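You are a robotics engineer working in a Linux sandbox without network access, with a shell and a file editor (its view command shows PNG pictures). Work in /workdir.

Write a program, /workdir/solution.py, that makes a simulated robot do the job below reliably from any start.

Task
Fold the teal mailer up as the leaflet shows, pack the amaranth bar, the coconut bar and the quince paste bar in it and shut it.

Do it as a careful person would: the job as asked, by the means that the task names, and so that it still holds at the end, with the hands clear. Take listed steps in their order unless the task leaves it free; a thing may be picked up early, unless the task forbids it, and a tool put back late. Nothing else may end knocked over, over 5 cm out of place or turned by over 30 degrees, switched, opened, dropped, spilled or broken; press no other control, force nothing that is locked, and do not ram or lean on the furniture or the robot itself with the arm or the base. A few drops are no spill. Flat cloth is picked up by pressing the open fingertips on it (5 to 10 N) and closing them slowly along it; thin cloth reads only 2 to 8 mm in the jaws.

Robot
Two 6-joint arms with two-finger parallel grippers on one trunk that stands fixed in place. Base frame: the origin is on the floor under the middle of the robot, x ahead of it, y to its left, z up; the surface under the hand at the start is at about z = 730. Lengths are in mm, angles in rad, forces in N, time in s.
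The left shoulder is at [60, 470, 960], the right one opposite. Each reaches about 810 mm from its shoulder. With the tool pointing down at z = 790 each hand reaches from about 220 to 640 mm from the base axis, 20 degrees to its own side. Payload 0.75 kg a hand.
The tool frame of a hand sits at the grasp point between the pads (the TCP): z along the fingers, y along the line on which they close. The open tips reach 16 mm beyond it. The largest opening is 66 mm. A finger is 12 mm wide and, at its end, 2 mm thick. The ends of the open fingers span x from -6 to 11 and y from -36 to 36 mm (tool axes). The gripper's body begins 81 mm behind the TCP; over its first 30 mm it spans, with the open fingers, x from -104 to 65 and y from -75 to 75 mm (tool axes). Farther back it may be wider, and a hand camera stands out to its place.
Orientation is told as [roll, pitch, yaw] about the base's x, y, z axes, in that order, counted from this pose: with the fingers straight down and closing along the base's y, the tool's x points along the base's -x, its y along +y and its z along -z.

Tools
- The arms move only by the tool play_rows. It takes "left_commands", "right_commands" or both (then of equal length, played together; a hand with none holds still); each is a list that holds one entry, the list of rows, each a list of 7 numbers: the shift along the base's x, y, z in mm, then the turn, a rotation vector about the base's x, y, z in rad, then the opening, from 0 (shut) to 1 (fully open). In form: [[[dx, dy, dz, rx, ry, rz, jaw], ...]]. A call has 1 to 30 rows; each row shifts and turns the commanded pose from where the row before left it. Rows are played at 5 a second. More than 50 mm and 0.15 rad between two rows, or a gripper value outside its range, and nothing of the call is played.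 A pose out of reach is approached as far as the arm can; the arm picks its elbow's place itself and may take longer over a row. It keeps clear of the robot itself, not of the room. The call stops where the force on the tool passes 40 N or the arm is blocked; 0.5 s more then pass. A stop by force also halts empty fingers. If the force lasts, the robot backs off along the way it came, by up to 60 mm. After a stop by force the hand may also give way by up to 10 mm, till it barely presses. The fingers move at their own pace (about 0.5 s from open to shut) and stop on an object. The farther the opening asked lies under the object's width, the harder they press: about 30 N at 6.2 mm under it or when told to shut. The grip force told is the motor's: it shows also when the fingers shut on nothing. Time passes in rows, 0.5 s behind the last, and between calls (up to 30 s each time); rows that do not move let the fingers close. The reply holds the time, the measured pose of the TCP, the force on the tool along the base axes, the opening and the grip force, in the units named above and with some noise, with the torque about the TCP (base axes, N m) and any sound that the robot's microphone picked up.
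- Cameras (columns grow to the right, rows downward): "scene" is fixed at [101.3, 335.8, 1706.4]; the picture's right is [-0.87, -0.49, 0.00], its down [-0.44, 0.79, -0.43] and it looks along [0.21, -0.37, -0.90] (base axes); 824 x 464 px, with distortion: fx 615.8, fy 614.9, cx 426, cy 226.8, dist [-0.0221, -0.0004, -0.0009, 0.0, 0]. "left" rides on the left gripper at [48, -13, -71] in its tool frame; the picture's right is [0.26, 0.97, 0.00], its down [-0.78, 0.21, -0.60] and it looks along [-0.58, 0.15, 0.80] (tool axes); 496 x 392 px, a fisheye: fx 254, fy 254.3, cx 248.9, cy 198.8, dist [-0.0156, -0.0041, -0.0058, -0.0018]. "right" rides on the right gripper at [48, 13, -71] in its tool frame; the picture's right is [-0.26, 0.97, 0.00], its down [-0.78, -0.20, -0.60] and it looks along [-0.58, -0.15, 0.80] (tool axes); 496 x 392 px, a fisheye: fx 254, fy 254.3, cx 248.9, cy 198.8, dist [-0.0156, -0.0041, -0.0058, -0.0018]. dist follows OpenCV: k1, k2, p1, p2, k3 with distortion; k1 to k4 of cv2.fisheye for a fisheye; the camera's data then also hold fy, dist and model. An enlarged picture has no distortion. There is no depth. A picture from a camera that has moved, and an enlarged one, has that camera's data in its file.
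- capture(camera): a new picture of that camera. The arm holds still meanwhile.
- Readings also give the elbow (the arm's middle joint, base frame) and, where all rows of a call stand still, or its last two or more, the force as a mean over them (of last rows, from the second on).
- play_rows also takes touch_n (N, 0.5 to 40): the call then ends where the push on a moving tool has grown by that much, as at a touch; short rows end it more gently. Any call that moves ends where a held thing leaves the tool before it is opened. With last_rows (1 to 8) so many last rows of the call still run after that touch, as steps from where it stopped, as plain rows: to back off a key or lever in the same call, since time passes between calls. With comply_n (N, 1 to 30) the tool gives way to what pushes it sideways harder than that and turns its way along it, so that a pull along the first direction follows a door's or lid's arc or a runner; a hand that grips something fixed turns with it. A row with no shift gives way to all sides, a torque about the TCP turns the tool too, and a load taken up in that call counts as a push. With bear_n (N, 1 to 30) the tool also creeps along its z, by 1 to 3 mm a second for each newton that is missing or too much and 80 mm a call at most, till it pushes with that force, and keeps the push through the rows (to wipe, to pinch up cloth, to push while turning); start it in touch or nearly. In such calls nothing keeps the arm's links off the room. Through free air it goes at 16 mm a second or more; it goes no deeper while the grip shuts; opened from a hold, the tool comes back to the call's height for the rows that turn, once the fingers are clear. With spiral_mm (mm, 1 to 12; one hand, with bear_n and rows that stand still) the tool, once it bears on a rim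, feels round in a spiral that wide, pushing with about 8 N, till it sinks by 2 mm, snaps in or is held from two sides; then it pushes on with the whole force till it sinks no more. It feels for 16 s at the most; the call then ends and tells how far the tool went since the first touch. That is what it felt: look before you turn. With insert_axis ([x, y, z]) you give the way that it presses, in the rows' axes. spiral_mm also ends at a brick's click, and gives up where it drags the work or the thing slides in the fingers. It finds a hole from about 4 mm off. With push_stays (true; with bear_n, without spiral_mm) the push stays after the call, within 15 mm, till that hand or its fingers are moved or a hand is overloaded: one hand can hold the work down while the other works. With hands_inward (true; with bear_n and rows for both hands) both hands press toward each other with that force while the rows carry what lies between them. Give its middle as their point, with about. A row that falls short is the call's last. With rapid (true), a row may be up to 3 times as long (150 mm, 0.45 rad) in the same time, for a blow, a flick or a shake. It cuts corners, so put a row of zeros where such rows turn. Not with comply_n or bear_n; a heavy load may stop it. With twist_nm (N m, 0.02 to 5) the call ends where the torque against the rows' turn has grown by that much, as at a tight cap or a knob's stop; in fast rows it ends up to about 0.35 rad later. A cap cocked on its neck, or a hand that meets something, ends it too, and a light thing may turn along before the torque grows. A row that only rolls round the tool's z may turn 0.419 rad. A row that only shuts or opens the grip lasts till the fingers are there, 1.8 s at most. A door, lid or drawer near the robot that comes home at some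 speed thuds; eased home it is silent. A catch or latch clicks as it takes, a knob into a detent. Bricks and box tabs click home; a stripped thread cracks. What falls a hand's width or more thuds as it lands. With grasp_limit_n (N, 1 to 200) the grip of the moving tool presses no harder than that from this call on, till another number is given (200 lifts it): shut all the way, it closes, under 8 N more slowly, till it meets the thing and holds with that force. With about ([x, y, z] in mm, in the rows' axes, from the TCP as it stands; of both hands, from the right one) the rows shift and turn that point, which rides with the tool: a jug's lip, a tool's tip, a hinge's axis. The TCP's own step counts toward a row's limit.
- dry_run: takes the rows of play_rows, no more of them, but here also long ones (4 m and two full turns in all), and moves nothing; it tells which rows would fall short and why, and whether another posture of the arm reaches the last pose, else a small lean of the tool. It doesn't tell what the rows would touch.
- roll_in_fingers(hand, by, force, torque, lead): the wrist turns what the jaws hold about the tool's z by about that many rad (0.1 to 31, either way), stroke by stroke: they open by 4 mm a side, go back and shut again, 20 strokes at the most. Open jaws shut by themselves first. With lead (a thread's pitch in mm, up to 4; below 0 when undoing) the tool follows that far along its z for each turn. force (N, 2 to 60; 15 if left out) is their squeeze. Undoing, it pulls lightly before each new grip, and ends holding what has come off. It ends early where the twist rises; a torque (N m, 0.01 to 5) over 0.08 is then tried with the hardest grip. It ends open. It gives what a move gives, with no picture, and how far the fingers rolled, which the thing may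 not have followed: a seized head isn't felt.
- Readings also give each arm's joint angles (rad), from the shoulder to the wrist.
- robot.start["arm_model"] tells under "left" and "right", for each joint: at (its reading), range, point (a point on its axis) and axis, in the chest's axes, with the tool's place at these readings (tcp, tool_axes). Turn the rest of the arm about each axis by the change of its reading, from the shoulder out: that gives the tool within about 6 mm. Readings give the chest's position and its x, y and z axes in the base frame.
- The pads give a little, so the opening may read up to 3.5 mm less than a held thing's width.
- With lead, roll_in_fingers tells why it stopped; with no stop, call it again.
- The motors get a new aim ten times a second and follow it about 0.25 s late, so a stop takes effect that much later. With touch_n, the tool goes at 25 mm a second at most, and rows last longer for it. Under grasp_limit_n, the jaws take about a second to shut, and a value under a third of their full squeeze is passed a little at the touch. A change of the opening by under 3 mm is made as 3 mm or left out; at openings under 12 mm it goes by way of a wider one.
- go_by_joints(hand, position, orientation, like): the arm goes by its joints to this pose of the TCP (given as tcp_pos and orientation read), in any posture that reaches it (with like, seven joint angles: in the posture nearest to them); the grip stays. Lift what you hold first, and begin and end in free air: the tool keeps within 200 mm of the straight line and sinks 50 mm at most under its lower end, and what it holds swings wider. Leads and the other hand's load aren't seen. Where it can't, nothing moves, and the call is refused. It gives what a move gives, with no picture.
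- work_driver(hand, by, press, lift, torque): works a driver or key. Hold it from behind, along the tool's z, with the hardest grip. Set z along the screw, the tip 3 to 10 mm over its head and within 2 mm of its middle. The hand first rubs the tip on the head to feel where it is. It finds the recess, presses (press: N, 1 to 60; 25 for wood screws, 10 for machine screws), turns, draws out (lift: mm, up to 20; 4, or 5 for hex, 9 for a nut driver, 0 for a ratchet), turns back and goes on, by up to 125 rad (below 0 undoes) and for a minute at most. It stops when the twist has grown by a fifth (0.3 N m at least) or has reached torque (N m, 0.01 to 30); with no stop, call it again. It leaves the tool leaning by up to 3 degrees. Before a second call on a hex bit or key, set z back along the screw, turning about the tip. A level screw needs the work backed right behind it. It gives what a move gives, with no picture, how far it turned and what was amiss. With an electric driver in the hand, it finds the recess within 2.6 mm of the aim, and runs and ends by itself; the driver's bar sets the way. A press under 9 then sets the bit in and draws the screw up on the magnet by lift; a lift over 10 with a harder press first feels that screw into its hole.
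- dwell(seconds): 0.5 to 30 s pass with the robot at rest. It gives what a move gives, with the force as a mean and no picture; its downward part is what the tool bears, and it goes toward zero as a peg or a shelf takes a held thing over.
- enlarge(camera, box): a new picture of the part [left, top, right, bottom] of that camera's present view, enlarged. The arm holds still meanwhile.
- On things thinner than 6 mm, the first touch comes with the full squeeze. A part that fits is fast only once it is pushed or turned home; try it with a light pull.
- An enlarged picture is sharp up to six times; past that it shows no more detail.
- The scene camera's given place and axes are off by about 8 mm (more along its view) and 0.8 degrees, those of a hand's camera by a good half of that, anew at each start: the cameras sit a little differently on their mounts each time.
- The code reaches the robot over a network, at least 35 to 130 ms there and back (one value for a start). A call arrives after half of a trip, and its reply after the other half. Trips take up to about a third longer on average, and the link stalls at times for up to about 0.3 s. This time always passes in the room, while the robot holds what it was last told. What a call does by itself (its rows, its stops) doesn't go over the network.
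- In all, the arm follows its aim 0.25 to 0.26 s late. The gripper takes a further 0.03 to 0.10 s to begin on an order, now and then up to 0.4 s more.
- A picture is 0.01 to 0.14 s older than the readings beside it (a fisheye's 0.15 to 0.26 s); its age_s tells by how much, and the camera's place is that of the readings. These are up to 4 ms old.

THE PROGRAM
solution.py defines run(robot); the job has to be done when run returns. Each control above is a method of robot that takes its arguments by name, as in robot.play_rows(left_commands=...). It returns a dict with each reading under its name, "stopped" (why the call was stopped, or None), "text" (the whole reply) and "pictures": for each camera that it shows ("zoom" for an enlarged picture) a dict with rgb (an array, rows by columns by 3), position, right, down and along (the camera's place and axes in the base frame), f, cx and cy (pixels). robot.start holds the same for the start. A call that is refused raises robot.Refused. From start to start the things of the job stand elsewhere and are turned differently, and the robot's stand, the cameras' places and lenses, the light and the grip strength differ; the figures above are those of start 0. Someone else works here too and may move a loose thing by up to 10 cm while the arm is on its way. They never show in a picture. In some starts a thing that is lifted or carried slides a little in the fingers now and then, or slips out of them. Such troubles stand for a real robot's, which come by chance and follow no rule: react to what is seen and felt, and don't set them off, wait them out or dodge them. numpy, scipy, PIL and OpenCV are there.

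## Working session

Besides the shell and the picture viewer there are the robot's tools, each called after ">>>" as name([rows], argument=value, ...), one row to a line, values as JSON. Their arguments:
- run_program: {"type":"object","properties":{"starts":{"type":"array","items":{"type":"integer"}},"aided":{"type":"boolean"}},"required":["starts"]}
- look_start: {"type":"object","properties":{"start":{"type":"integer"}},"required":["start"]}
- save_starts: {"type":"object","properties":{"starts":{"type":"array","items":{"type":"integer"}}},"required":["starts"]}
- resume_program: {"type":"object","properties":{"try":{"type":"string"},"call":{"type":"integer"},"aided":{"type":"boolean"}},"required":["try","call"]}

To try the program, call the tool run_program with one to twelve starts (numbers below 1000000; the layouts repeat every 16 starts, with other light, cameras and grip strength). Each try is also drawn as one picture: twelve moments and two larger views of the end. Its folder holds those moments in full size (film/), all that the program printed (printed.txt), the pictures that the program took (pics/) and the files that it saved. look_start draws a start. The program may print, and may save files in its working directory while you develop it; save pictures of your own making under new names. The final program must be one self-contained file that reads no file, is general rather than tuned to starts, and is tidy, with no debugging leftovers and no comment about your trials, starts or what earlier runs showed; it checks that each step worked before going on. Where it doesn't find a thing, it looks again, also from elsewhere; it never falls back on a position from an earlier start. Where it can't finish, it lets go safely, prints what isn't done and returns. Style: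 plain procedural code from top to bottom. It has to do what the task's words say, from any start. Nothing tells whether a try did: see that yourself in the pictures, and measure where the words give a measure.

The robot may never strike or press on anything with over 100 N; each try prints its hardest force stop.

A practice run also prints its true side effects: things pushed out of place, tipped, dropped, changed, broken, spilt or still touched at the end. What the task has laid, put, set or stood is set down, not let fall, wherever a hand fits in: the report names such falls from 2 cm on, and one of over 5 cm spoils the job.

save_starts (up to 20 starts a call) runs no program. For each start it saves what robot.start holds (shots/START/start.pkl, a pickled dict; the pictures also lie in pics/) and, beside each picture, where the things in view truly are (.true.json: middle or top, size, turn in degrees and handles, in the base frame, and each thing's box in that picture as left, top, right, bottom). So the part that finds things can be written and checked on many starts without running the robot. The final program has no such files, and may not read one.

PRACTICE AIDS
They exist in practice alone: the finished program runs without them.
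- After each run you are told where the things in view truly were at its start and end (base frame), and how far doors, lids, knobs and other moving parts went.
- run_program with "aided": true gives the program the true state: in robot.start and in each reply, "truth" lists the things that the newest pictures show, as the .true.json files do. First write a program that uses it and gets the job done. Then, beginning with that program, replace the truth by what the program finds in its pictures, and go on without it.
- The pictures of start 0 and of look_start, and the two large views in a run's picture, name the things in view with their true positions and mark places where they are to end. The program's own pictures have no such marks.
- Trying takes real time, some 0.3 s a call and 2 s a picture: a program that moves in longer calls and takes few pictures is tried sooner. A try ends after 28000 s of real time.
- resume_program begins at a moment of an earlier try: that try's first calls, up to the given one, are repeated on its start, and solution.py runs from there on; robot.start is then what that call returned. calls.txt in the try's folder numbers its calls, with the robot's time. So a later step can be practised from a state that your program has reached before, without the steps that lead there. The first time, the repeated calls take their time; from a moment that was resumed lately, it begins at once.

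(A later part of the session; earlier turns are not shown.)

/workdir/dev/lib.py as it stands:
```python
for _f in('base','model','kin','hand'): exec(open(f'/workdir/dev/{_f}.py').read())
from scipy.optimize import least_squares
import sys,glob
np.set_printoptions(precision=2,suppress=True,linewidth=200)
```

```bash
cd /workdir; cat src/e_drag.py src/f_fold.py src/g_sides.py src/h_lid.py
```

```text
# ---------------------------------------------------------------- moving the mailer on the table

FACING = -np.pi / 2                             # the lid points away from the robot
PLATFORM = 262.                                 # nearer than this the hands meet the robot's platform
TRAILING = 9.                                   # how far a dragging fingertip stays behind its command
PRESS_SPOTS = [(-178, 0), (178, 0), (-113, 0), (113, 0), (-100, 80), (100, 80), (0, 236), (0, 160), (-50, -82), (50, -82), (0, 0)]


def in_easy_reach(hand, tip, turn):
    try:
        return joints_for(hand, tip, turn)[1] < SHOULDER_STOP - .05
    except GiveUp:
        return False


def pressing_turn(hand, tips):
    """The least outward lean at which the hand reaches all these places; None if there is none."""
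    for lean in (18, 24, 30, 36):
        turn = leaning(lean, 100 * SIDE[hand], 180 - 40 * SIDE[hand])
        if all(tip[0] > PLATFORM + 15 and in_easy_reach(hand, tip, turn) for tip in tips[[0, len(tips) // 2, -1]]):
            return turn
    return None


def drag_plan(centre, angle, spots):
    """For each hand a spot to press, its way and the hand's turn, to slide the mailer to a new place."""
    parts = np.linspace(0, 1, int(max(np.linalg.norm(centre - box.centre) / 9, abs(angle) / .05)) + 2)
    ways = [np.array([box.centre + (centre - box.centre) * part + about_z(angle * part) @ box.turn @ [*spot, 0]
                      for part in parts]) for spot in spots]
    usable = {hand: [(way, turn) for way in ways for turn in [pressing_turn(hand, way)] if turn is not None]
              for hand in SIDE}
    pairs = [(np.linalg.norm(a[0][0] - b[0][0]), {LEFT: a, RIGHT: b}) for a in usable[LEFT] for b in usable[RIGHT]
             if (a[0] - b[0])[:, 1].min() > 110 and np.linalg.norm(a[0][0] - b[0][0]) > 175]
    return max(pairs, key=lambda pair: pair[0])[1] if pairs else None


def drag(plan):
    travel_both({hand: (way[0] + 45 * UP, turn, 0) for hand, (way, turn) in plan.items()})
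    play({hand: rows_to(hand, way[0] + 1.5 * UP, step=12) for hand, (way, _) in plan.items()})
    rows = {}
    for hand, (way, _) in plan.items():
        last = way[-1] - way[-2]
        slack = last * min(TRAILING, 3 * np.linalg.norm(way[-1] - way[0])) / (np.linalg.norm(last) + 1e-6)
        shifts = [np.zeros(3)] * 5 + list(np.diff(way, axis=0)) + [slack / 2] * 2 + [np.zeros(3)]
        rows[hand] = [[*map(float, shift), 0., 0., 0., 0.] for shift in shifts]
    play(rows, bear_n=6)
    for hand in SIDE:
        sb(hand, 'dragged'); note('   way end', in_box(plan[hand][0][-1]))
    play({hand: [[*map(float, 12 * UP - np.array(part[-2][:3]) * .5), 0., 0., 0., 0.]] * 5 for hand, part in rows.items()})
    for hand in SIDE:
        resync(hand)


def find_again(radius, turn):
    box.centre, box.turn, quality = search_mailer(scene_view(), world.scene_camera,
                                                  np.radians(np.arange(-turn, turn + 1, 3)), radius)
    return watch()


def slide_to(x, y, spots=PRESS_SPOTS, near=8, square=3):
    """Slide the mailer, lid away from the robot, to this place, with a fingertip of each hand on it."""
    goal = np.array([x, y, box.centre[2]])
    for _ in range(7):
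        angle = (FACING - heading(box.turn) + np.pi) % (2 * np.pi) - np.pi
        if np.linalg.norm(goal - box.centre) < near and abs(angle) < np.radians(square):
            return
        for turned, shifted in ((1, 1), (.5, 0), (.3, 0), (.5, .5), (0, 1), (.15, 0)):
            centre = box.centre + shifted * (goal - box.centre)
            plan = drag_plan(centre, turned * angle, spots) if abs(turned * angle) < 1 else None
            if plan:
                break
        else:
            raise GiveUp('the mailer lies where the hands can not slide it')
        drag(plan)
        box.centre, box.turn = centre, about_z(turned * angle) @ box.turn
        tell(f'aimed {turned} {shifted}')
        find_again(80, 30)
        tell('dragged')
    raise GiveUp('the mailer does not slide to the working place')


# ---------------------------------------------------------------- raising panels

def toe(turn, jaw):
    """From between the fingers' ends to the lowest corner of the lower finger."""
    corners = np.array([(x, y * (jaw * OPENING / 2 + .5), 0) for x in (-5, 5) for y in (-1, 1)]) @ turn.T
    weights = np.exp(2 * (corners[:, 2].min() - corners[:, 2]))
    return weights @ corners / weights.sum()


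def hold(hand, spot, turn, force=14):
    """Press the shut fingertips on a flat part of the mailer."""
    point = at(*own(hand, *spot, HALF_CARD))
    travel(hand, point - 95 * turn[:, 2], turn, 0)
    place_tip(hand, point - 9 * turn[:, 2], tries=1)
    touch_down(hand, point - toe(turn, 0), force)
    sb(hand, 'hold')


def toe_to_edge(hand, edge, out, force):
    """Set the lower finger on the table outside an edge and slide it in till it pushes on the edge."""
    arm = arms[hand]
    reach, foot = toe(arm.turn, arm.jaw), np.array([*edge[:2], box.centre[2] - HALF_CARD])
    place_tip(hand, foot + 8 * out + 8 * UP - reach)
    arm.offset = arm.offset + (foot[2] - reach[2] - touch_down(hand, foot + 8 * out - reach, 2.5)) * UP
    play({hand: rows_to(hand, push=-6 * UP) + rows_to(hand, foot - reach, push=-2.5 * out - 6 * UP, step=4)
          + rows_to(hand, push=-force * out - 6 * UP)})


def swing(hand, way, pushes, step=9):
    """Lead the lower finger's end through these points."""
    reach = toe(arms[hand].turn, arms[hand].jaw)
    return play({hand: [row for point, push in zip(way, pushes)
                        for row in rows_to(hand, point - reach, push=push, step=step)]})


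def prise(hand, creases, panel, edge, top, force):
    """Push on a flat panel's edge and carry it up; once it has slipped off, it stays a little raised."""
    outward = np.cross(UP, PANELS[panel].axis)
    parts = np.linspace(0, 1, 7)
    poses = [{crease: part * top / len(creases) for crease in creases} for part in parts]
    way = [on_panel(panel, edge, angles) for angles in poses]
    frames = [box.turn @ panel_frames({**box.angles, **angles})[panel][0] for angles in poses]
    toe_to_edge(hand, way[0], frames[0] @ outward, force)
    swing(hand, way[1:], [force * frame @ (.2 * part * UP - (1 + .3 * part) * outward)
                          for part, frame in zip(parts[1:], frames[1:])], 6)
    move(hand, way[-1] + frames[-1] @ (12 * outward - 12 * UP) - toe(arms[hand].turn, arms[hand].jaw), push=np.zeros(3), step=14)


def behind(hand, panel, edge, angles, depth):
    """Where the lower finger's end is when it lies `depth` behind a panel's edge, and the way it pushes."""
    frame = box.turn @ panel_frames({**box.angles, **angles})[panel][0]
    inward, normal = frame @ np.cross(PANELS[panel].axis, UP), frame[:, 2]
    along = arms[hand].turn[:, 2] - frame @ PANELS[panel].axis * (arms[hand].turn[:, 2] @ frame @ PANELS[panel].axis)
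    point = on_panel(panel, edge, angles) + depth * (unit(along) if along @ normal < 0 else inward)
    return np.array([*point[:2], max(point[2], box.centre[2] + 1)]), normal


def touching(panel, point, angles, turn, gap=0, fingers=(-1, 1)):
    """Where a finger's end is, or both shut, when it lies against a panel's outside and ends over this point."""
    edges = np.array([(x, side * y, -up) for up in range(0, 64, 3) for side in fingers
                      for x in (-5 - .339 * up, 5 + .209 * up) for y in (.088 * up, 1 + .408 * up)])
    edges = edges @ turn.T @ box.turn @ panel_frames({**box.angles, **angles})[panel][0] + point
    over = edges[inside(PANELS[panel].outline, edges), 2]
    return on_panel(panel, point - (over.max(initial=0) + HALF_CARD + gap) * UP, angles)


# ---------------------------------------------------------------- the ears

def grip_front(hand):
    """Take the front wall between the fingers, near this hand's end of it."""
    turn = tool(hand, 37, 0, 180, (2, -90))

    def point():
        return on_panel('front', own(hand, 31, -97.5))

    travel(hand, at(*own(hand, 120, -70, 150)), turn, .5)
    travel(hand, point() - 50 * turn[:, 2], turn)
    look(hand)
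    place_tip(hand, point(), tries=1)
    set_jaw(hand, 0, grasp_limit_n=30); shot(hand, 'gripped')


def carry(hand, x, y):
    """Slide the mailer by the wall in the fingers."""
    shift = np.array([x, y, box.centre[2]]) - box.centre
    move(hand, tip_pose(hand, arms[hand].joints)[0] + shift, step=10)
    box.centre = box.centre + shift


def let_go_front(hand):
    move(hand, push=np.zeros(3))
    set_jaw(hand, .4)
    draw_back(hand, 110)


def fold_ear(hand, end):
    """Push an ear round with the shut fingers, far enough for it to stay square."""
    name = f'{hand} {end} ear'
    turn = tool(hand, 45, -27, -54) if end == 'back' else tool(hand, 43, -10, -50)

    def place(angle, gap=0):
        height = 51.5 + np.interp(angle, [30, 110], [12, 34])
        return touching(name, own(hand, 118, height if end == 'back' else -height), {name: angle}, turn, gap)

    travel(hand, place(0, 8) - 70 * turn[:, 2], turn, 0)
    look(hand)
    place_tip(hand, place(0, 8), tries=1)
    move(hand, *[place(angle) for angle in (0, 23, 47, 70, 90, 112, 133, 155)], step=9)
    wait(15)
    move(hand, *[place(angle, 3) for angle in (130, 105, 80)], step=12)
    draw_back(hand, 70)
    box.angles[name] = 90; shot(hand, name)


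def nudge_back(hand):
    """Bring the back wall upright again by a push on the lid."""
    turn = tool(hand, 38, 0, 0, (8, 90))

    def place(angle, gap=0):
        return touching('lid', own(hand, 30, 195), {'back': angle}, turn, gap)

    travel(hand, at(*own(hand, 170, 70, 190)), turn, 0)
    travel(hand, place(60, 6) - 45 * turn[:, 2], turn)
    place_tip(hand, place(60, 6), tries=1)
    move(hand, *[place(angle) for angle in (70, 80, 91)], step=9); shot(hand, 'nudging')
    move(hand, place(78, 3), step=12)
    draw_back(hand, 60)
    box.angles['back'] = 85; shot(hand, 'nudged')
    travel(hand, at(*own(hand, 190, 30, 190)), turn)


# ---------------------------------------------------------------- the side walls

def rolled(hand, outer, roll):
    return {hand + ' outer': outer, hand + ' top': .35 * roll, hand + ' inner': .65 * roll}


def raise_side(hand, force):
    """Prise the side's free edge off the table, get behind it and crease the side wall."""
    inner, edge, out = hand + ' inner', own(hand, 205.6, -27, -HALF_CARD), box.turn @ own(hand, 1, 0)
    box.angles.update(rolled(hand, 0, 0))
    travel(hand, at(*own(hand, 200, -27, 70)), tool(hand, 10, 0, 90), .6)
    look(hand)
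    prise(hand, [hand + ' top', inner], inner, edge, 56, force)
    box.angles[inner] = 12; shot(hand, 'prised')
    turn = tool(hand, 18, 0, 88, (3, -90))
    move(hand, behind(hand, inner, edge, {}, 15)[0] + 14 * out - toe(turn, .6), turn=turn, step=14)
    poses = [(0, 12), (11, 23), (22, 32), (34, 32), (45, 32), (60, 32), (75, 34), (90, 35), (90, 45), (90, 56)]
    way = [behind(hand, inner, edge, rolled(hand, *pose), 15) for pose in poses]
    swing(hand, [point for point, _ in way], [1.5 * normal for _, normal in way], 12); shot(hand, 'up')
    wait(3)
    way = [behind(hand, inner, edge - 3 * UP, rolled(hand, *pose), 12)[0] for pose in ((90, 45), (70, 35), (45, 30))]
    swing(hand, way, np.zeros((3, 3)), 16)
    lift(hand, 40)
    box.angles.update(rolled(hand, 50, 30)); shot(hand, 'raised')


def roll_side(hand):
    """Stand the side wall up, roll its inner wall over the ears and pinch it till the tab clicks."""
    inner, side, y = hand + ' inner', SIDE[hand], -18

    def leading(outer, roll, gap=0):
        turn = tool(hand, 20, 0, 90, (np.interp(outer, [50, 86], [2, 10]), -90))
        end = touching(inner, own(hand, 172, y), rolled(hand, outer, roll), turn, gap, (side,))
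        return end - side * turn[:, 1] * 14, turn, 28 / OPENING

    def astride(x, z, width, lean):
        turn = tool(hand, lean, 0, 90, (10, -90))
        return at(*own(hand, x, y, z)) - side * turn[:, 1] * width / 2, turn, width / OPENING

    tip, turn, jaw = leading(35, 25, 12)
    travel(hand, tip + 60 * UP + 22 * box.turn @ own(hand, 1, 0), turn, jaw)
    shot(hand, 'over')
    place_tip(hand, *leading(35, 25, 12), tries=1)
    play({hand: [row for pose in ((50, 30), (70, 35), (86, 42)) for row in rows_to(hand, *leading(*pose), step=9)]},
         grasp_limit_n=14); shot(hand, 'landed')
    for *pose, push in ((71, 72, 28, 20, 5), (70, 61, 28, 20, 9), (70, 49, 24, 14, 9), (69, 38, 21, 6, 7),
                        (63, 30, 26, 3, 4), (56, 13, 30, 0, 2)):
        play({hand: rows_to(hand, *astride(*pose), push=-push * UP, step=4)}); shot(hand, 'plunge')
    play({hand: rows_to(hand, at(*own(hand, 77, y - 4, 16)), jaw=.2, push=np.zeros(3), step=2) + rows_to(hand) * 2}, grasp_limit_n=30); shot(hand, 'half')
    for push in (14, 22):
        move(hand, push=-push * UP); shot(hand, 'down')
        play({hand: rows_to(hand, at(*own(hand, 80, y - 4, 16)), jaw=0, step=2) + rows_to(hand) * 6}); shot(hand, f'pinch {push}')
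    move(hand, push=np.zeros(3))
    set_jaw(hand, .4)
    box.angles.update({hand + ' outer': 90, hand + ' top': 81, inner: 98})
    leave_wall(hand)


def leave_wall(hand):
    anchor(hand)
    move(hand, at(*own(hand, 80, -32, 75)), at(*own(hand, 110, -45, 120)), step=14); shot(hand, 'left wall')


# ---------------------------------------------------------------- the lid

def fold_wing(hand, top=165):
    """Push a wing round with the shut fingers, which turn along with it."""
    name, lid = hand + ' wing', box.angles['lid']

    def pose(angle, give=0, gap=0):
        toward = np.interp(angle, [20, 130], [30, -16])
        turn = tool(hand, 64, toward, 88 + toward)
        return touching(name, own(hand, 110, 148), {name: angle, 'lid': lid + give}, turn, gap), turn

    tip, turn = pose(0, 0, 10)
    travel(hand, at(*own(hand, 220, 40, 150)), turn, 0)
    travel(hand, tip - 40 * turn[:, 2], turn)
    look(hand)
    place_tip(hand, *pose(0, 0, 10), tries=1)
    for part in (((0, 0), (20, 8), (45, 10)), ((70, 7), (90, 3)), ((115, -2), (140, -6), (top, -9))):
        play({hand: [row for stop in part for row in rows_to(hand, *pose(*stop), step=9)]}); shot(hand, 'wing')
    wait(15)
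    move(hand, *[pose(angle, -4, 3)[0] for angle in (135, 110, 85)], step=12)
    draw_back(hand, 70)
    box.angles[name] = 95; shot(hand, name)
```

```bash
cd /workdir; cat dev/harness.py dev/f15.py dev/dry.py dev/lg.sh dev/mk.sh
```

```text
# ---- dev harness
import builtins, pickle, traceback, copy
np.set_printoptions(precision=1, suppress=True, linewidth=220)
_log = open('log.txt', 'w'); TRUTH = {}; REC = []; LEADLOG = []
def note(*a): builtins.print(*a, file=_log, flush=True)
SHORT = {'back wall': 'back', 'front wall': 'front', 'lid': 'lid', 'tuck flap': 'tuck'}
for _h in SIDE:
    for _c, _d in (('outer wall', 'outer'), ('wall top', 'top'), ('inner wall', 'inner'), ('front ear', 'front ear'), ('back ear', 'back ear'), ('lid wing', 'wing')): SHORT[_h + ' ' + _c] = _h + ' ' + _d
def true_angles(): return {SHORT[k[12:]]: t['now'] for k, t in TRUTH.items() if 'now' in t and k[12:] in SHORT}
class Spy:
    def __init__(s, r, n=0):
        s.r, s.n, s.start, s.Refused = r, n, r.start, r.Refused; s.keep(r.start)
    def keep(s, r):
        for t in r.get('truth') or []: TRUTH[t['name']] = t
    def __getattr__(s, k):
        def f(**kw):
            s.n += 1; r = getattr(s.r, k)(**kw); s.keep(r)
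            if k in ('capture', 'enlarge'):
                cam = kw['camera']
                try: pose = world.scene_camera if cam == 'scene' else hand_camera(cam)
                except Exception: pose = None
                REC.append(dict(n=s.n, kind=k, cam=cam, pose=pose, box=copy.deepcopy(vars(box)), truth=copy.deepcopy(TRUTH), fresh=[t['name'] for t in r.get('truth') or []], tips={h: tip_pose(h) for h in SIDE}, jaws={h: arms[h].jaw for h in SIDE}))
            else:
                for l in r['text'].split('\n'):
                    if not l.startswith(('left', 'right', 'chest', 'clock', 'stops so')) and l.strip(): note('  TEXT', s.n, l[:200])
            return r
        return f
def short(a): return ' '.join(f"{''.join(w[0] for w in k.split()[:-1]).upper()}{k.split()[-1]}={v:.0f}" for k, v in a.items() if abs(v) > 1.5)
def tell(tag=''):
    m = TRUTH.get('teal mailer')
    note(f'[{world.robot.n} t={world.reply["clock"]:.0f}]', tag, '| est', box.centre[:2], round(np.degrees(heading(box.turn)), 1), short(box.angles), *(('| true', m['centre'][:2], m['yaw'], m['tilt'], short(true_angles())) if m else ()))
def snap(tag='', use=True):
    pic = mailer_zoom(40)
    if use and TRUTH: box.angles = true_angles()
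    n = watch(picture=pic); tell(f'{tag} ({n})')
def sb(hand, tag=''):
    note('  ', tag, hand[0], 'tip', in_box(tip_pose(hand)[0]), 'plan', in_box(tip_pose(hand, arms[hand].joints)[0]), 'F', np.array(world.reply[hand + '_ft_force']) @ box.turn, 'w', world.reply[hand + '_width'])
def checkpoint(name):
    w = {k: v for k, v in vars(world).items() if k not in ('robot', 'reply')}
    pickle.dump(dict(world=w, box=vars(box), arms={h: vars(a) for h, a in arms.items()}, n=world.robot.n, truth=TRUTH), open(name + '.pkl', 'wb')); note('CHECKPOINT', name, 'after call', world.robot.n, 'clock', world.reply['clock'])
def resume(robot, path):
    d = pickle.load(open('/workdir/runs/' + path + '.pkl', 'rb')); TRUTH.update(d['truth'])
    vars(world).update(d['world']); vars(box).update(d['box'])
    for h in arms: vars(arms[h]).update(d['arms'][h])
    world.robot, world.reply = robot, robot.start; robot.n = d['n']
def run(robot):
    try: body(Spy(robot))
    except Exception: note(traceback.format_exc())
    finally: pickle.dump(REC, open('rec.pkl', 'wb')); pickle.dump(LEADLOG, open('lead.pkl', 'wb'))

import os
START = int(os.getcwd().split('start')[-1].split('_')[0])
def st(hand, tag, use=False, pic=True):
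    (snap(tag, use=use) if pic else note('  ', tag)); p = in_box(tip_pose(hand)[0] + toe(arms[hand].turn, arms[hand].jaw)); note('      toe', p, 'tip', in_box(tip_pose(hand)[0]), 'plan', in_box(tip_pose(hand, arms[hand].joints)[0]), 'F', np.array(world.reply[hand + '_ft_force']) @ box.turn, 'w', world.reply[hand + '_width'])

def guard():
    m = TRUTH['teal mailer']; d = np.linalg.norm(np.array(m['centre'][:2]) - world.__dict__.setdefault('home', np.array(m['centre'][:2])))
    if d > 12 or abs(m['yaw'] + 90) > 6: raise GiveUp('box moved')
def shot(hand, tag, keys=None):
    time.sleep(.2); world.robot.capture(camera=hand); a = true_angles(); m = TRUTH['teal mailer']
    note(f'[{world.robot.n} t={world.reply["clock"]:.0f}]', tag, short({k: v for k, v in a.items() if abs(v - world.__dict__.get('told', {}).get(k, 0)) > 1.5 or k in (keys or ())}), m['centre'][:2], m['yaw'], m['tilt'], 'tip', in_box(tip_pose(hand)[0]), 'miss', (tip_pose(hand)[0] - tip_pose(hand, arms[hand].joints)[0]) @ box.turn, 'F', np.round(np.array(world.reply[hand + '_ft_force']) @ box.turn).astype(int), 'w', world.reply[hand + '_width'])
    world.told = {k: v if abs(v - world.__dict__.get('told', {}).get(k, 0)) > 1.5 else world.__dict__.get('told', {}).get(k, 0) for k, v in a.items()}
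def body(robot):
    resume(robot, '052_start15/c13'); set_jaw(LEFT, 0, grasp_limit_n=30)
    fold_wing(RIGHT); guard(); checkpoint('c14')
    if true_angles()['right wing'] < 70: return
    travel(RIGHT, at(190, -60, 150), tool(RIGHT, 50, 0, 120)); let_go_front(LEFT)
    grip_front(RIGHT); move(RIGHT, push=-12 * UP)
    vars(world).pop('home'); guard(); fold_wing(LEFT); guard(); checkpoint('c15')
    let_go_front(RIGHT)
    turn = tool(RIGHT, 40, 0, -90)
    travel(RIGHT, at(175, -20, 130), turn, 0); travel(RIGHT, at(125, 10, 110), turn, 0); look(RIGHT); place_tip(RIGHT, at(82, 10, 68)); touch_down(RIGHT, at(81, 10, 61), 10); shot(RIGHT, 'top held')
    hand = LEFT; turn = tool(hand, 38, 0, 0, (8, 90))
    def place(angle, gap=0): return touching('lid', own(hand, 10, 195), {'lid': angle}, turn, gap)
    travel(hand, at(*own(hand, 190, 70, 170)), turn, 0)
    travel(hand, place(-8, 8) - 45 * turn[:, 2], turn); place_tip(hand, place(-8, 8), tries=1)
    for A in ((10, 25, 40), (50, 56), (62, 68), (75, 82), (90,)):
        move(hand, *[place(a) for a in A], step=7); shot(hand, f'lid {A[-1]}'); guard()
    for f in (6, 12, 20):
        move(hand, push=-f * UP); shot(hand, f'press {f}')
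    wait(10); move(hand, push=0 * UP); lift(hand, 8); shot(hand, 'off 8'); lift(hand, 20); shot(hand, 'off 28'); draw_back(hand, 90); shot(hand, 'off'); snap('', False)
    wait(20); shot(hand, 'later'); checkpoint('c16')
# offline walk through solution.py: reach, joint ranges and clearances (panels as in box.angles)
import os,sys,io,re
os.makedirs('/tmp/dry_start15',exist_ok=True); os.chdir('/tmp/dry_start15')
exec(open('/workdir/solution.py').read())
EXPECT=eval(sys.argv[1]) if len(sys.argv)>1 else {}
_s=open('/workdir/dev/pl.py').read(); _g={'np':np,'SIDE':SIDE}
exec(_s[_s.index('def boxes'):_s.index('def _pp')],_g); exec(_s[_s.index('def hand_pts'):_s.index('def tcp')],_g)
_s=open('/workdir/dev/pl2.py').read(); _g.update(PANELS=PANELS,inside=inside,panel_frames=panel_frames); exec(_s[_s.index('def _pp():'):_s.index('def T(')],_g)
ROWS=[]; _row=row_to
def row_to(hand,joints,jaw,push):
    ROWS.append((hand,joints,jaw)); return _row(hand,joints,jaw,push)
def read_joints(h): return arms[h].joints
def read_pose(h): return forward(h,arms[h].joints)
def learn_leads(h): pass
def resync(h): pass
def play(rows,**o):
    P,L=_g['cloud'](box.angles); P=P@box.turn.T+box.centre
    for h in rows:
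        R=[r for r in ROWS if r[0]==h]; b=f=(99,''); hh=fl=pl=99
        for _,q,jaw in R:
            tip,T=tip_pose(h,q); p=tip-T@TIP; Q=(P-p)@T; d=_g['body_d'](h,Q)-1.5; i,j=np.unravel_index(d.argmin(),d.shape)
            b=min(b,(round(d.min()),_g['BN'][j]+'/'+_g['NAMES'][L[i]])); d=np.minimum(_g['fing_d'](Q,jaw*66,1),_g['fing_d'](Q,jaw*66,-1))-1.5
            f=min(f,(round(d.min()),_g['NAMES'][L[d.argmin()]])); H=_g['hand_pts'](h,jaw*66)@T.T+p; fl=min(fl,round(H[:-48,2].min()-730)); pl=min(pl,round(np.maximum(H[:,0]-182,H[:,2]-836).min()))
            o2=OTHER[h]; t2,T2=tip_pose(o2,arms[o2].joints); Q=(H-(t2-T2@TIP))@T2; w=arms[o2].jaw*66
            hh=min(hh,round(min(_g['body_d'](o2,Q).min(),_g['fing_d'](Q,w,1).min(),_g['fing_d'](Q,w,-1).min())))
        if not R: continue
        q=np.array([r[1] for r in R]); who='>'.join(fr.name for fr in traceback.extract_stack()[3:-1] if fr.name not in('travel_both','move','<listcomp>'))
        bad=b[0]<8 or hh<12 or pl<15 or fl<20 or q[:,4].min()<.28 or np.abs(q[:,[3,5]]).max()>2.75 or q[:,4].max()>2.1 or (f[0]<5 and ('travel' in who or 'lift' in who))
        if bad or '-v' in sys.argv: builtins.print(h[0],who,len(R),'body',b,'fing',f,'hand',hh,'low',fl,'plat',pl,'q2 %.2f q3 %.2f q5 %.2f q4 %.1f q6 %.1f'%(q[:,1].max(),q[:,2].min(),q[:,4].min(),np.abs(q[:,3]).max(),np.abs(q[:,5]).max()))
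    ROWS.clear(); return True
def look(*a,**k): return True
def wait(s): pass
def st(hand,tag,use=False,pic=True):
    if tag=='plunge': box.angles.update({hand+' outer':90,hand+' top':90,hand+' inner':70})
    box.angles={**box.angles,**EXPECT.get(tag,{})}; builtins.print('--',tag)
def snap(tag='',use=True): st(None,tag)
def guard(): world.home=0
def true_angles(): return box.angles
def sb(*a): pass
def shot(h,tag,keys=None): st(h,tag)
def note(*a): pass
def checkpoint(n): pass
class Fake: start={'clock':0,'text':'','stopped':None,'left_width':9,'right_width':9}; Refused=Exception; capture=lambda *a,**k:0
body(Fake())
cat $(ls -d /workdir/runs/${1:-}* | tail -1)/log.txt | cut -c1-290 | sed 's/| est.*| true/|/'; date
cd /workdir; cat src/[a-y]_*.py dev/harness.py dev/$1.py > solution.py; python3 -m py_compile solution.py
```

```bash
cd /workdir; ls runs | tail -8; cat runs/053_start15/log.txt | cut -c1-250; ls runs/053_start15/pics | tail -40; cat dev/lib2.py dev/mont.py
```

```text
046_start15
047_start15
048_start15
049_start15
050_start15
051_start15
052_start15
053_start15
look right 70 [0.7 1.3 0.8] moved [ 5.4  9.1 -0.5] offset [0.4 0.1 0. ]
[344 t=668] wing front=91 Rwing=32 [376.0, 38.0] -89.0 3 tip [103.7  29.5  92.2] miss [2.1 5.1 2.7] F [-1  7 -2] w 0.0
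  TEXT 345 heard: click
[346 t=670] wing Rtop=82 Rwing=89 [376.0, 38.0] -89.0 2 tip [75.1 16.2 91.9] miss [1.1 1.6 0.3] F [ 0  4 -3] w 0.0
[348 t=673] wing front=88 Rwing=168 lid=3 [377.0, 38.0] -89.0 0 tip [36.9 42.4 96.9] miss [-0.2 -2.2 -0.7] F [ 4 -4  2] w 0.0
[352 t=692] right wing Rwing=102 lid=6 [377.0, 38.0] -89.0 0 tip [139.1   4.1 131.7] miss [-1.4  0.4  2.5] F [-3  2 -3] w 0.0
CHECKPOINT c14 after call 352 clock 692.0
look right 18 [0.9 2.6 2.1] moved [ 4.4 -3.3  1.2] offset [ 0.4  0.1 -0.5]
[362 t=705] gripped front=90 Rinner=98 [382.0, 61.0] -77.0 0 tip [ 27.2 -57.7  47.8] miss [  1.9  -5.  -13.1] F [1 0 2] w 0.0
Traceback (most recent call last):
  File "solution.py", line 1133, in run
    try: body(Spy(robot))
         ~~~~^^^^^^^^^^^^
  File "solution.py", line 1155, in body
    vars(world).pop('home'); guard(); fold_wing(LEFT); guard(); checkpoint('c15')
                             ~~~~~^^
  File "solution.py", line 1144, in guard
    if d > 12 or abs(m['yaw'] + 90) > 6: raise GiveUp('box moved')
                                         ^^^^^^^^^^^^^^^^^^^^^^^^^
<run_path>.GiveUp: box moved

382_right.json
382_right.png
389_right.json
389_right.png
392_right.json
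392_right.png
394_right.json
394_right.png
396_right.json
396_right.png
400_right.json
400_right.png
408_right.json
408_right.png
411_right.json
411_right.png
import sys,glob,pickle,json
def note(*a): print(*a)
for _f in('a_geom','b_arm','c_see'): exec(open(f'/workdir/src/{_f}.py').read())
np.set_printoptions(precision=2,suppress=True,linewidth=200)
def load_pic(path):
    path=path[:-4] if path.endswith('.png') else path
    d=json.load(open(path+'.json')); d['rgb']=cv2.imread(path+'.png')[...,::-1].copy(); return d
def overlay(pic,cam,ang,col=(255,0,0),im=None,k=1):
    im=cv2.resize(pic['rgb'],None,fx=k,fy=k,interpolation=cv2.INTER_CUBIC) if im is None else im
    for q in edge_pixels(pic,cam,ang)[1]: cv2.circle(im,tuple(np.round((q+.5)*k-.5).astype(int)),1,col,-1)
    return im
def out(ims,cols=2,f='/tmp/a.png'):
    h=max(i.shape[0] for i in ims); w=max(i.shape[1] for i in ims); W=np.zeros((h*((len(ims)+cols-1)//cols),w*cols,3),np.uint8)
    for k,i in enumerate(ims): W[k//cols*h:k//cols*h+i.shape[0],k%cols*w:k%cols*w+i.shape[1]]=i
    cv2.imwrite(f,W[...,::-1])
import sys,glob,re
from PIL import Image, ImageDraw
# usage: mont.py run cols width pattern...
run=sorted(glob.glob(f'/workdir/runs/{sys.argv[1]}*'))[-1]; cols=int(sys.argv[2]); w=int(sys.argv[3])
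fs=[]
for p in sys.argv[4:]: fs+=sorted(glob.glob(f'{run}/{p}'))
ims=[Image.open(f).convert('RGB') for f in fs]
ims=[i.resize((w,round(i.height*w/i.width)),Image.LANCZOS) for i in ims]
h=max(i.height for i in ims); rows=(len(ims)+cols-1)//cols
W=Image.new('RGB',(w*cols,h*rows))
for k,(i,f) in enumerate(zip(ims,fs)):
    ImageDraw.Draw(i).text((3,3),f.split('/')[-1][:-4],fill=(255,0,0),font_size=14); W.paste(i,(k%cols*w,k//cols*h))
W.save('/tmp/a.png'); print(len(fs),W.size)
```

```bash
cd /workdir; cat dev/f14.py; echo ------; cat dev/f3.py; echo ------; cat dev/f4.py; echo -----; cat dev/f7.py
```

```text
def body(robot):
    resume(robot, '032_start15/c6')
    for hand in (RIGHT, LEFT):
        grip_front(OTHER[hand]); move(OTHER[hand], push=-12 * UP); look(OTHER[hand])
        fold_ear(hand, 'back'); box.angles['back'] = 72; fold_ear(hand, 'front'); guard()
        box.angles['back'] = 70
        if hand == RIGHT: travel(RIGHT, at(190, -40, 150), tool(RIGHT, 37, 0, 180)); let_go_front(LEFT)
    nudge_back(LEFT); checkpoint('c7')
    raise_side(LEFT, 9); guard(); checkpoint('c8')
    roll_side(LEFT); guard(); checkpoint('c9')
    let_go_front(RIGHT); travel(RIGHT, at(220, -27, 160), tool(RIGHT, 10, 0, 90), .6)
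    grip_front(LEFT); carry(LEFT, 385, 25); shot(LEFT, 'carried'); move(LEFT, push=-12 * UP); look(LEFT); vars(world).pop("home", 0); shot(LEFT, 'pressed'); guard(); checkpoint('c11')
    raise_side(RIGHT, 9); guard(); checkpoint('c12')
    roll_side(RIGHT); checkpoint('c13')
    snap('end')
------

def st(hand, tag):
    snap(tag, use=False); p = in_box(tip_pose(hand)[0] + toe(arms[hand].turn, arms[hand].jaw)); note('      toe', p, 'F', np.array(world.reply[hand + '_ft_force']) @ box.turn)
def body(robot):
    resume(robot, '022_start15/c1')
    stand_aside(RIGHT)
    hold(LEFT, (-10, 135), tool(32, 200, -60), 16)
    turn = tool(28, 0, 180, (8, 90)); o = toe(turn, 1); edge = np.array([30, 262.9, -1.5])
    travel(RIGHT, at(30, 272, 45) - o, turn, 1); look(RIGHT)
    out = box.turn[:, 1]
    toe_to_edge(RIGHT, at(*edge), out, 11)
    A = np.arange(8, 49, 8)
    swing(RIGHT, [on_panel('tuck', edge, {'tuck': a}) for a in A], [-11 * out + 1.5 * UP for a in A]); st(RIGHT, 'pass 1')
    move(RIGHT, on_panel('tuck', edge + (0, 16, 0), {'tuck': 40}) - o, push=0 * UP); snap('released')
    out = box.turn[:, 1]
    toe_to_edge(RIGHT, on_panel('tuck', edge), out, 4)
    for A in (np.arange(10, 61, 10), np.arange(70, 121, 10), np.arange(130, 181, 10)):
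        swing(RIGHT, [on_panel('tuck', (30, np.interp(a, [10, 50], [260, 250]), -1.5), {'tuck': a}) + 1.5 * UP * (a > 170) * 2 for a in A],
          [4 * box.turn @ [0, -np.sin(np.radians(a + 20 * (a < 70))), np.cos(np.radians(a + 20 * (a < 70)))] for a in A]); st(RIGHT, 'pass 2')
    wait(20); st(RIGHT, 'dwelt')
    A = np.arange(170, 79, -15)
    swing(RIGHT, [on_panel('tuck', (30, 252, -3), {'tuck': a}) for a in A], [0 * UP for a in A], 14); lift(RIGHT, 25); snap('tuck done')
    lift(LEFT, 40); hold(LEFT, (-15, 15), tool(28, 190, -70), 14); checkpoint('c2')
    turn = tool(25, 0, 180, (18, 90)); o = toe(turn, 1); edge = np.array([30, 211.4, -1.5])
    travel(RIGHT, at(30, 225, 75) - o, turn, 1); look(RIGHT)
    out = box.turn[:, 1]
    toe_to_edge(RIGHT, at(*edge), out, 4); st(RIGHT, 'in')
    for A in (np.arange(4, 17, 4), np.arange(20, 41, 5), np.arange(50, 81, 10), np.arange(90, 111, 10)):
        swing(RIGHT, [on_panel('lid', (30, np.interp(a, [12, 30, 60], [211, 203, 190]), -1.5), {'back': a, 'lid': 0}) for a in A],
              [-out * np.interp(a, [15, 30], [4, 1.5]) + UP * (a < 60) for a in A], 14); st(RIGHT, 'back')
    A = np.arange(100, 39, -15)
    swing(RIGHT, [on_panel('lid', (30, 200, -4), {'back': a, 'lid': 0}) for a in A], [0 * UP for a in A], 25); snap('back done')
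    checkpoint('c3')
------

def st(hand, tag, use=False):
    snap(tag, use=use); p = in_box(tip_pose(hand)[0] + toe(arms[hand].turn, arms[hand].jaw)); note('      toe', p, 'F', np.array(world.reply[hand + '_ft_force']) @ box.turn)
def body(robot):
    resume(robot, '026_start15/c2')
    lift(LEFT, 40); hold(LEFT, (-25, -10), tool(25, 180, -30), 14)
    turn = tool(25, 0, 180, (18, 90)); o = toe(turn, 1); edge = np.array([30, 211.4, -1.5])
    travel(RIGHT, at(30, 225, 75) - o, turn, 1); look(RIGHT)
    prise(RIGHT, 'back', 'lid', edge, 38, 4, 1); st(RIGHT, 'prised', True); look(RIGHT)
    out = box.turn[:, 1]; a0 = box.angles['back']; l0 = box.angles['lid']
    p0 = behind(RIGHT, 'lid', edge, {}, 18)[0]
    move(RIGHT, p0 + 14 * out - o, step=14); st(RIGHT, 'ready')
    for A in (np.arange(a0, 25, 5), np.arange(30, 51, 10), np.arange(60, 71, 10)):
        W = [behind(RIGHT, 'lid', edge, {'back': a, 'lid': l0 + min(10, a - a0)}, 18) for a in A]
        swing(RIGHT, [w[0] for w in W], [1.5 * w[1] for w in W], 14); st(RIGHT, 'back')
    W = [behind(RIGHT, 'lid', edge, {'back': a}, 18) for a in (60, 50, 42)]
    swing(RIGHT, [w[0] for w in W], [0 * w[1] for w in W], 25); lift(RIGHT, 50); lift(LEFT, 70); st(RIGHT, 'back done', True)
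    checkpoint('c3')
    stand_aside()
    slide_to(380, -60, [(-178, 30), (178, 30), (-113, 30), (113, 30)])
    stand_aside(); snap('S2'); checkpoint('c4')
    hold(LEFT, (-25, 35), tool(28, 165, -30), 16)
    turn = tool(8, 0, 0, (14, -90)); o = toe(turn, 1); edge = np.array([42, -110.1, -1.5])
    travel(RIGHT, at(42, -120, 45) - o, turn, 1); look(RIGHT)
    prise(RIGHT, 'front', 'front', edge, 48, 11); st(RIGHT, 'prised', True)
    out = -box.turn[:, 1]
    toe_to_edge(RIGHT, on_panel('front', edge), out, 4)
    for A in (np.arange(10, 61, 10), np.arange(70, 121, 10), np.arange(130, 181, 10)):
        rows = []
        for a in A:
            turn = tool(8, 0, 0, (np.interp(a, [60, 170], [14, 24]), -90))
            p, n = behind(RIGHT, 'front', edge, {'front': a}, 12)
            rows += rows_to(RIGHT, p + 3 * UP * (a > 170) - toe(turn, 1), turn, push=4 * n, step=9)
        play({RIGHT: rows}); st(RIGHT, 'front')
    wait(3)
    W = [behind(RIGHT, 'front', edge + (0, 0, -2), {'front': a}, 10) for a in np.arange(170, 69, -15)]
    swing(RIGHT, [w[0] for w in W], [0 * w[1] for w in W], 14); lift(RIGHT, 40); st(RIGHT, 'front done', True)
    checkpoint('c5')
-----

def fold_ear(hand, end, top=148, seconds=10):
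    name, turn = f'{hand} {end} ear', tool(hand, 44, -20, -48)
    spot = own(hand, 118, 85.5 if end == 'back' else -85.5)
    first = box.angles.get(name, 0)
    travel(hand, touching(name, spot, {}, turn, 8) - 60 * turn[:, 2], turn, 0); look(hand)
    place_tip(hand, touching(name, spot, {}, turn, 8), tries=1)
    move(hand, *[touching(name, spot, {name: e}, turn) for e in np.linspace(first, top, 8)], step=9); st(hand, name)
    wait(seconds)
    move(hand, *[touching(name, spot, {name: e}, turn, 3) for e in (125, 100, 75)], step=12); draw_back(hand, 70); st(hand, name + ' off', True)
def body(robot):
    resume(robot, '030_start15/c5')
    turn = tool(RIGHT, 38, 0, 0, (8, 90)); o = toe(turn, 1); edge = np.array([15, 211.4, -1.5])
    a0 = box.angles['back']; l0 = box.angles['lid']; out = box.turn[:, 1]
    p0 = behind(RIGHT, 'lid', edge, {}, 18)[0]
    travel(RIGHT, at(110, 60, 190), turn, 1)
    travel(RIGHT, p0 + 8 * out - 85 * turn[:, 2] - o, turn, 1); look(RIGHT)
    p0 = behind(RIGHT, 'lid', edge, {}, 18)[0]
    place_tip(RIGHT, p0 + 8 * out - o, tries=1)
    for A in (np.arange(a0, 91, 8), np.arange(98, 147, 8)):
        W = [behind(RIGHT, 'lid', edge, {'back': a, 'lid': l0 + min(10, (a - a0) / 3)}, np.interp(a, [25, 70], [16, 26])) for a in A]
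        swing(RIGHT, [w[0] for w in W], [1.5 * w[1] for w in W], 14); st(RIGHT, 'back')
    wait(30); wait(10); st(RIGHT, 'dwelt')
    W = [behind(RIGHT, 'lid', edge + (0, 0, -2), {'back': a}, 20) for a in np.arange(143, 78, -12)]
    swing(RIGHT, [w[0] for w in W], [0 * w[1] for w in W], 20); lift(RIGHT, 60); st(RIGHT, 'back done', True)
    stand_aside(RIGHT); lift(LEFT, 90)
    checkpoint('c6')
    for hand in (RIGHT, LEFT):
        hold(OTHER[hand], (42, -8), tool(OTHER[hand], 22, -18, 90), 16)
        fold_ear(hand, 'back'); fold_ear(hand, 'front')
        draw_back(OTHER[hand], 95)
    checkpoint('c7')
```

```bash
cd /workdir; ls runs/053_start15 runs/053_start15/film; ls runs/053_start15/pics | grep png | tr '\n' ' '; python3 dev/mont.py 053 3 496 'pics/38*png' 'pics/39*png' 'pics/4*png'
```

```text
runs/053_start15:
c14.pkl
calls.txt
film
film.png
lead.pkl
log.txt
pics
printed.txt
rec.pkl
solution.py

runs/053_start15/film:
00_624s.png
01_624s.png
02_660s.png
03_660s.png
04_660s.png
05_660s.png
06_695s.png
07_695s.png
08_695s.png
09_695s.png
10_707s.png
11_707s.png
382_right.png 389_right.png 392_right.png 394_right.png 396_right.png 400_right.png 408_right.png 411_right.png 8 (1488, 1176)
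```

View /tmp/a.png

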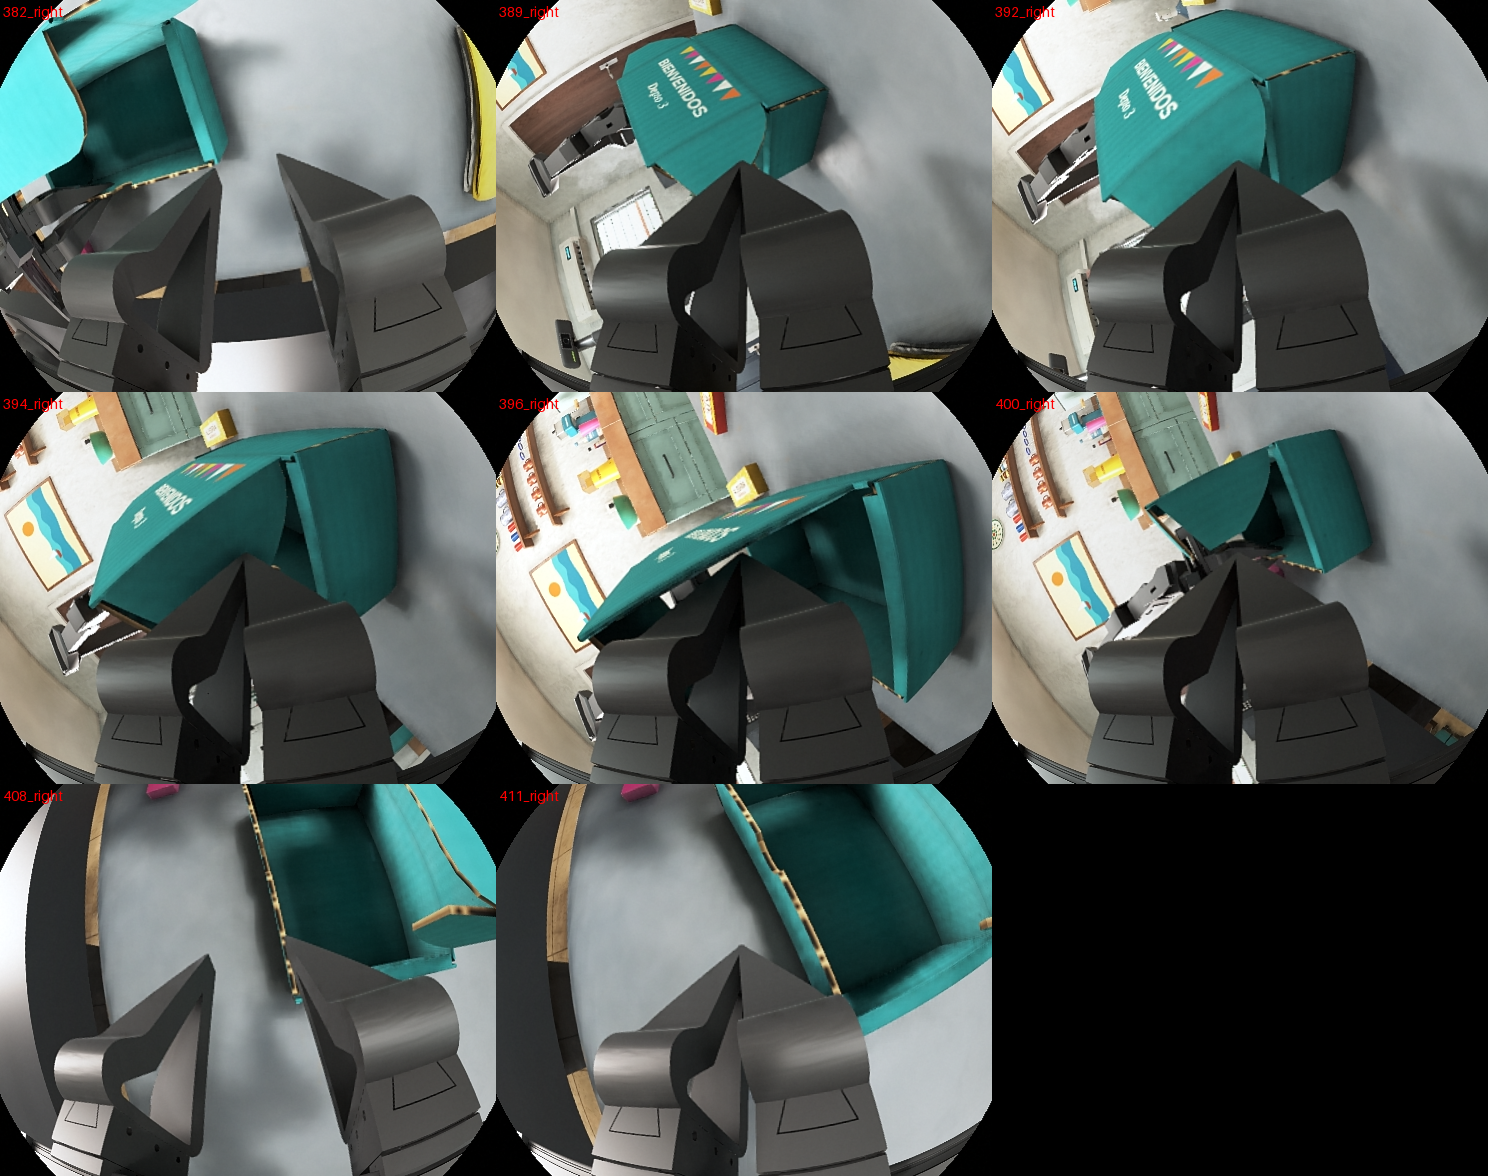

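```bash
cd /workdir; sed -n '/def boxes/,/def tcp/p' dev/pl.py; cat runs/053_start15/pics/408_right.json | head -50; python3 - <<'E'
import pickle,glob
for r in ('050','051','052','053'):
    R=pickle.load(open(f'/workdir/runs/{r}_start15/rec.pkl','rb')); P=sorted(glob.glob(f'/workdir/runs/{r}_start15/pics/*.png'))
    print(r,len(R),len(P),[(x['n'],x['cam'][0]) for x in R][:8],[p.split('/')[-1] for p in P][:10])
E
```

```text
def boxes(h):
    s=-SIDE[h]
    return np.array([[-21,21,-75,75,-98,-73],[-40,30,-22,22,-135,-85],[-114,-62,-24,24,-137,-94],[-65,-38,-15,15,-134,-110],[42,64,13*s-13,13*s+13,-92,-70],[20,45,7*s-8,7*s+8,-90,-82],[-32,32,-32,32,-200,-135],[-45,45,-45,45,-255,-200]],float)
BN=['rail','motor','housing','bracket','cube','stalk','wrist','wrist2']
def body_d(h,q):
    B=boxes(h); d=np.maximum(B[None,:,0::2]-q[:,None],q[:,None]-B[None,:,1::2])
    return np.linalg.norm(np.maximum(d,0),axis=2)+np.minimum(d.max(2),0)
def fing_d(q,w,s):
    a=17.3-q[:,2]; ac=np.clip(a,0,90); y=q[:,1]*s-w/2
    dx=np.maximum((np.maximum(-1.55-.339*ac,-26)-q[:,0])*.95,(q[:,0]-np.minimum(8.5+.209*ac+np.clip(ac-52,0,10),30))*.98)
    dy=np.maximum(np.minimum(.088*ac,6)-y,(y-np.minimum(1+.408*ac,27))*.93); dz=np.maximum(-a,a-90)
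    d=np.column_stack([dx,dy,dz]); return np.linalg.norm(np.maximum(d,0),axis=1)+np.minimum(d.max(1),0)
def _pp():
    o={}
    for n,(_,_,_,poly) in PANELS.items():
        poly=np.array(poly,float); lo,hi=poly.min(0),poly.max(0); g=np.array(np.meshgrid(np.arange(lo[0]+2,hi[0],7),np.arange(lo[1]+2,hi[1],7))).reshape(2,-1).T; g=g[inside(poly,g)]
        e=[a+(b-a)*t for a,b in zip(poly,np.roll(poly,-1,0)) for t in np.arange(0,1,3/np.linalg.norm(b-a))]
        g=np.vstack([g,e]); o[n]=np.column_stack([g,0*g[:,0]])
    return o
PP=_pp(); NAMES=list(PP)
def cloud(ang):
    T=panel_frames(ang); return np.vstack([PP[n]@T[n][0].T+T[n][1] for n in NAMES]),np.concatenate([[i]*len(PP[n]) for i,n in enumerate(NAMES)])
def on_panel(ang,n,p):
    R,t=panel_frames(ang)[n]; return R@np.array(p,float)+t
def hand_pts(h,w):
    P=[np.array(np.meshgrid(*[np.linspace(b[2*i],b[2*i+1],max(2,int((b[2*i+1]-b[2*i])/14)+1)) for i in range(3)])).reshape(3,-1).T for b in boxes(h)]
    for s in(1,-1):
        for a in(0,15,30,45,60,75): P.append([[x,s*(w/2+y),17.3-a] for x in(max(-1.55-.339*a,-26),min(8.5+.209*a+np.clip(a-52,0,10),30)) for y in(0,min(1+.408*a,27))])
    return np.vstack(P)
def tcp(tip,R,w=0,f=0): return np.array(tip,float)-R@(TIP+[0,f*w/2,0])
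{"position": [319.3, -40.4, 913.0], "right": [0.9757, -0.1957, -0.0987], "down": [-0.1982, -0.9801, -0.0159], "along": [-0.0937, 0.035, -0.995], "f": 254.0, "cx": 248.9, "cy": 198.8, "fy": 254.3, "dist": [-0.0156, -0.0041, -0.0058, -0.0018], "model": "fisheye", "age_s": 0.191}050 58 58 [(159, 'l'), (162, 'l'), (164, 'l'), (166, 'r'), (172, 'r'), (174, 'r'), (180, 'r'), (187, 'r')] ['190_left.png', '193_left.png', '195_left.png', '198_right.png', '205_right.png', '207_right.png', '214_right.png', '221_right.png', '224_right.png', '227_right.png']
051 44 45 [(298, 'r'), (301, 'r'), (303, 'r'), (305, 'r'), (307, 'r'), (309, 'r'), (311, 'r'), (313, 'r')] ['339_right.png', '341_right.png', '344_right.png', '346_right.png', '348_right.png', '350_right.png', '352_right.png', '354_right.png', '356_right.png', '359_right.png']
052 18 19 [(318, 'r'), (319, 'l'), (321, 'l'), (323, 'r'), (327, 'r'), (331, 'r'), (335, 'r'), (336, 'r')] ['360_right.png', '363_right.png', '364_left.png', '366_left.png', '368_right.png', '372_right.png', '377_right.png', '381_right.png', '382_right.png', '386_right.png']
053 7 8 [(341, 'r'), (344, 'r'), (346, 'r'), (348, 'r'), (352, 'r'), (359, 'r'), (362, 'r')] ['382_right.png', '389_right.png', '392_right.png', '394_right.png', '396_right.png', '400_right.png', '408_right.png', '411_right.png']
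```

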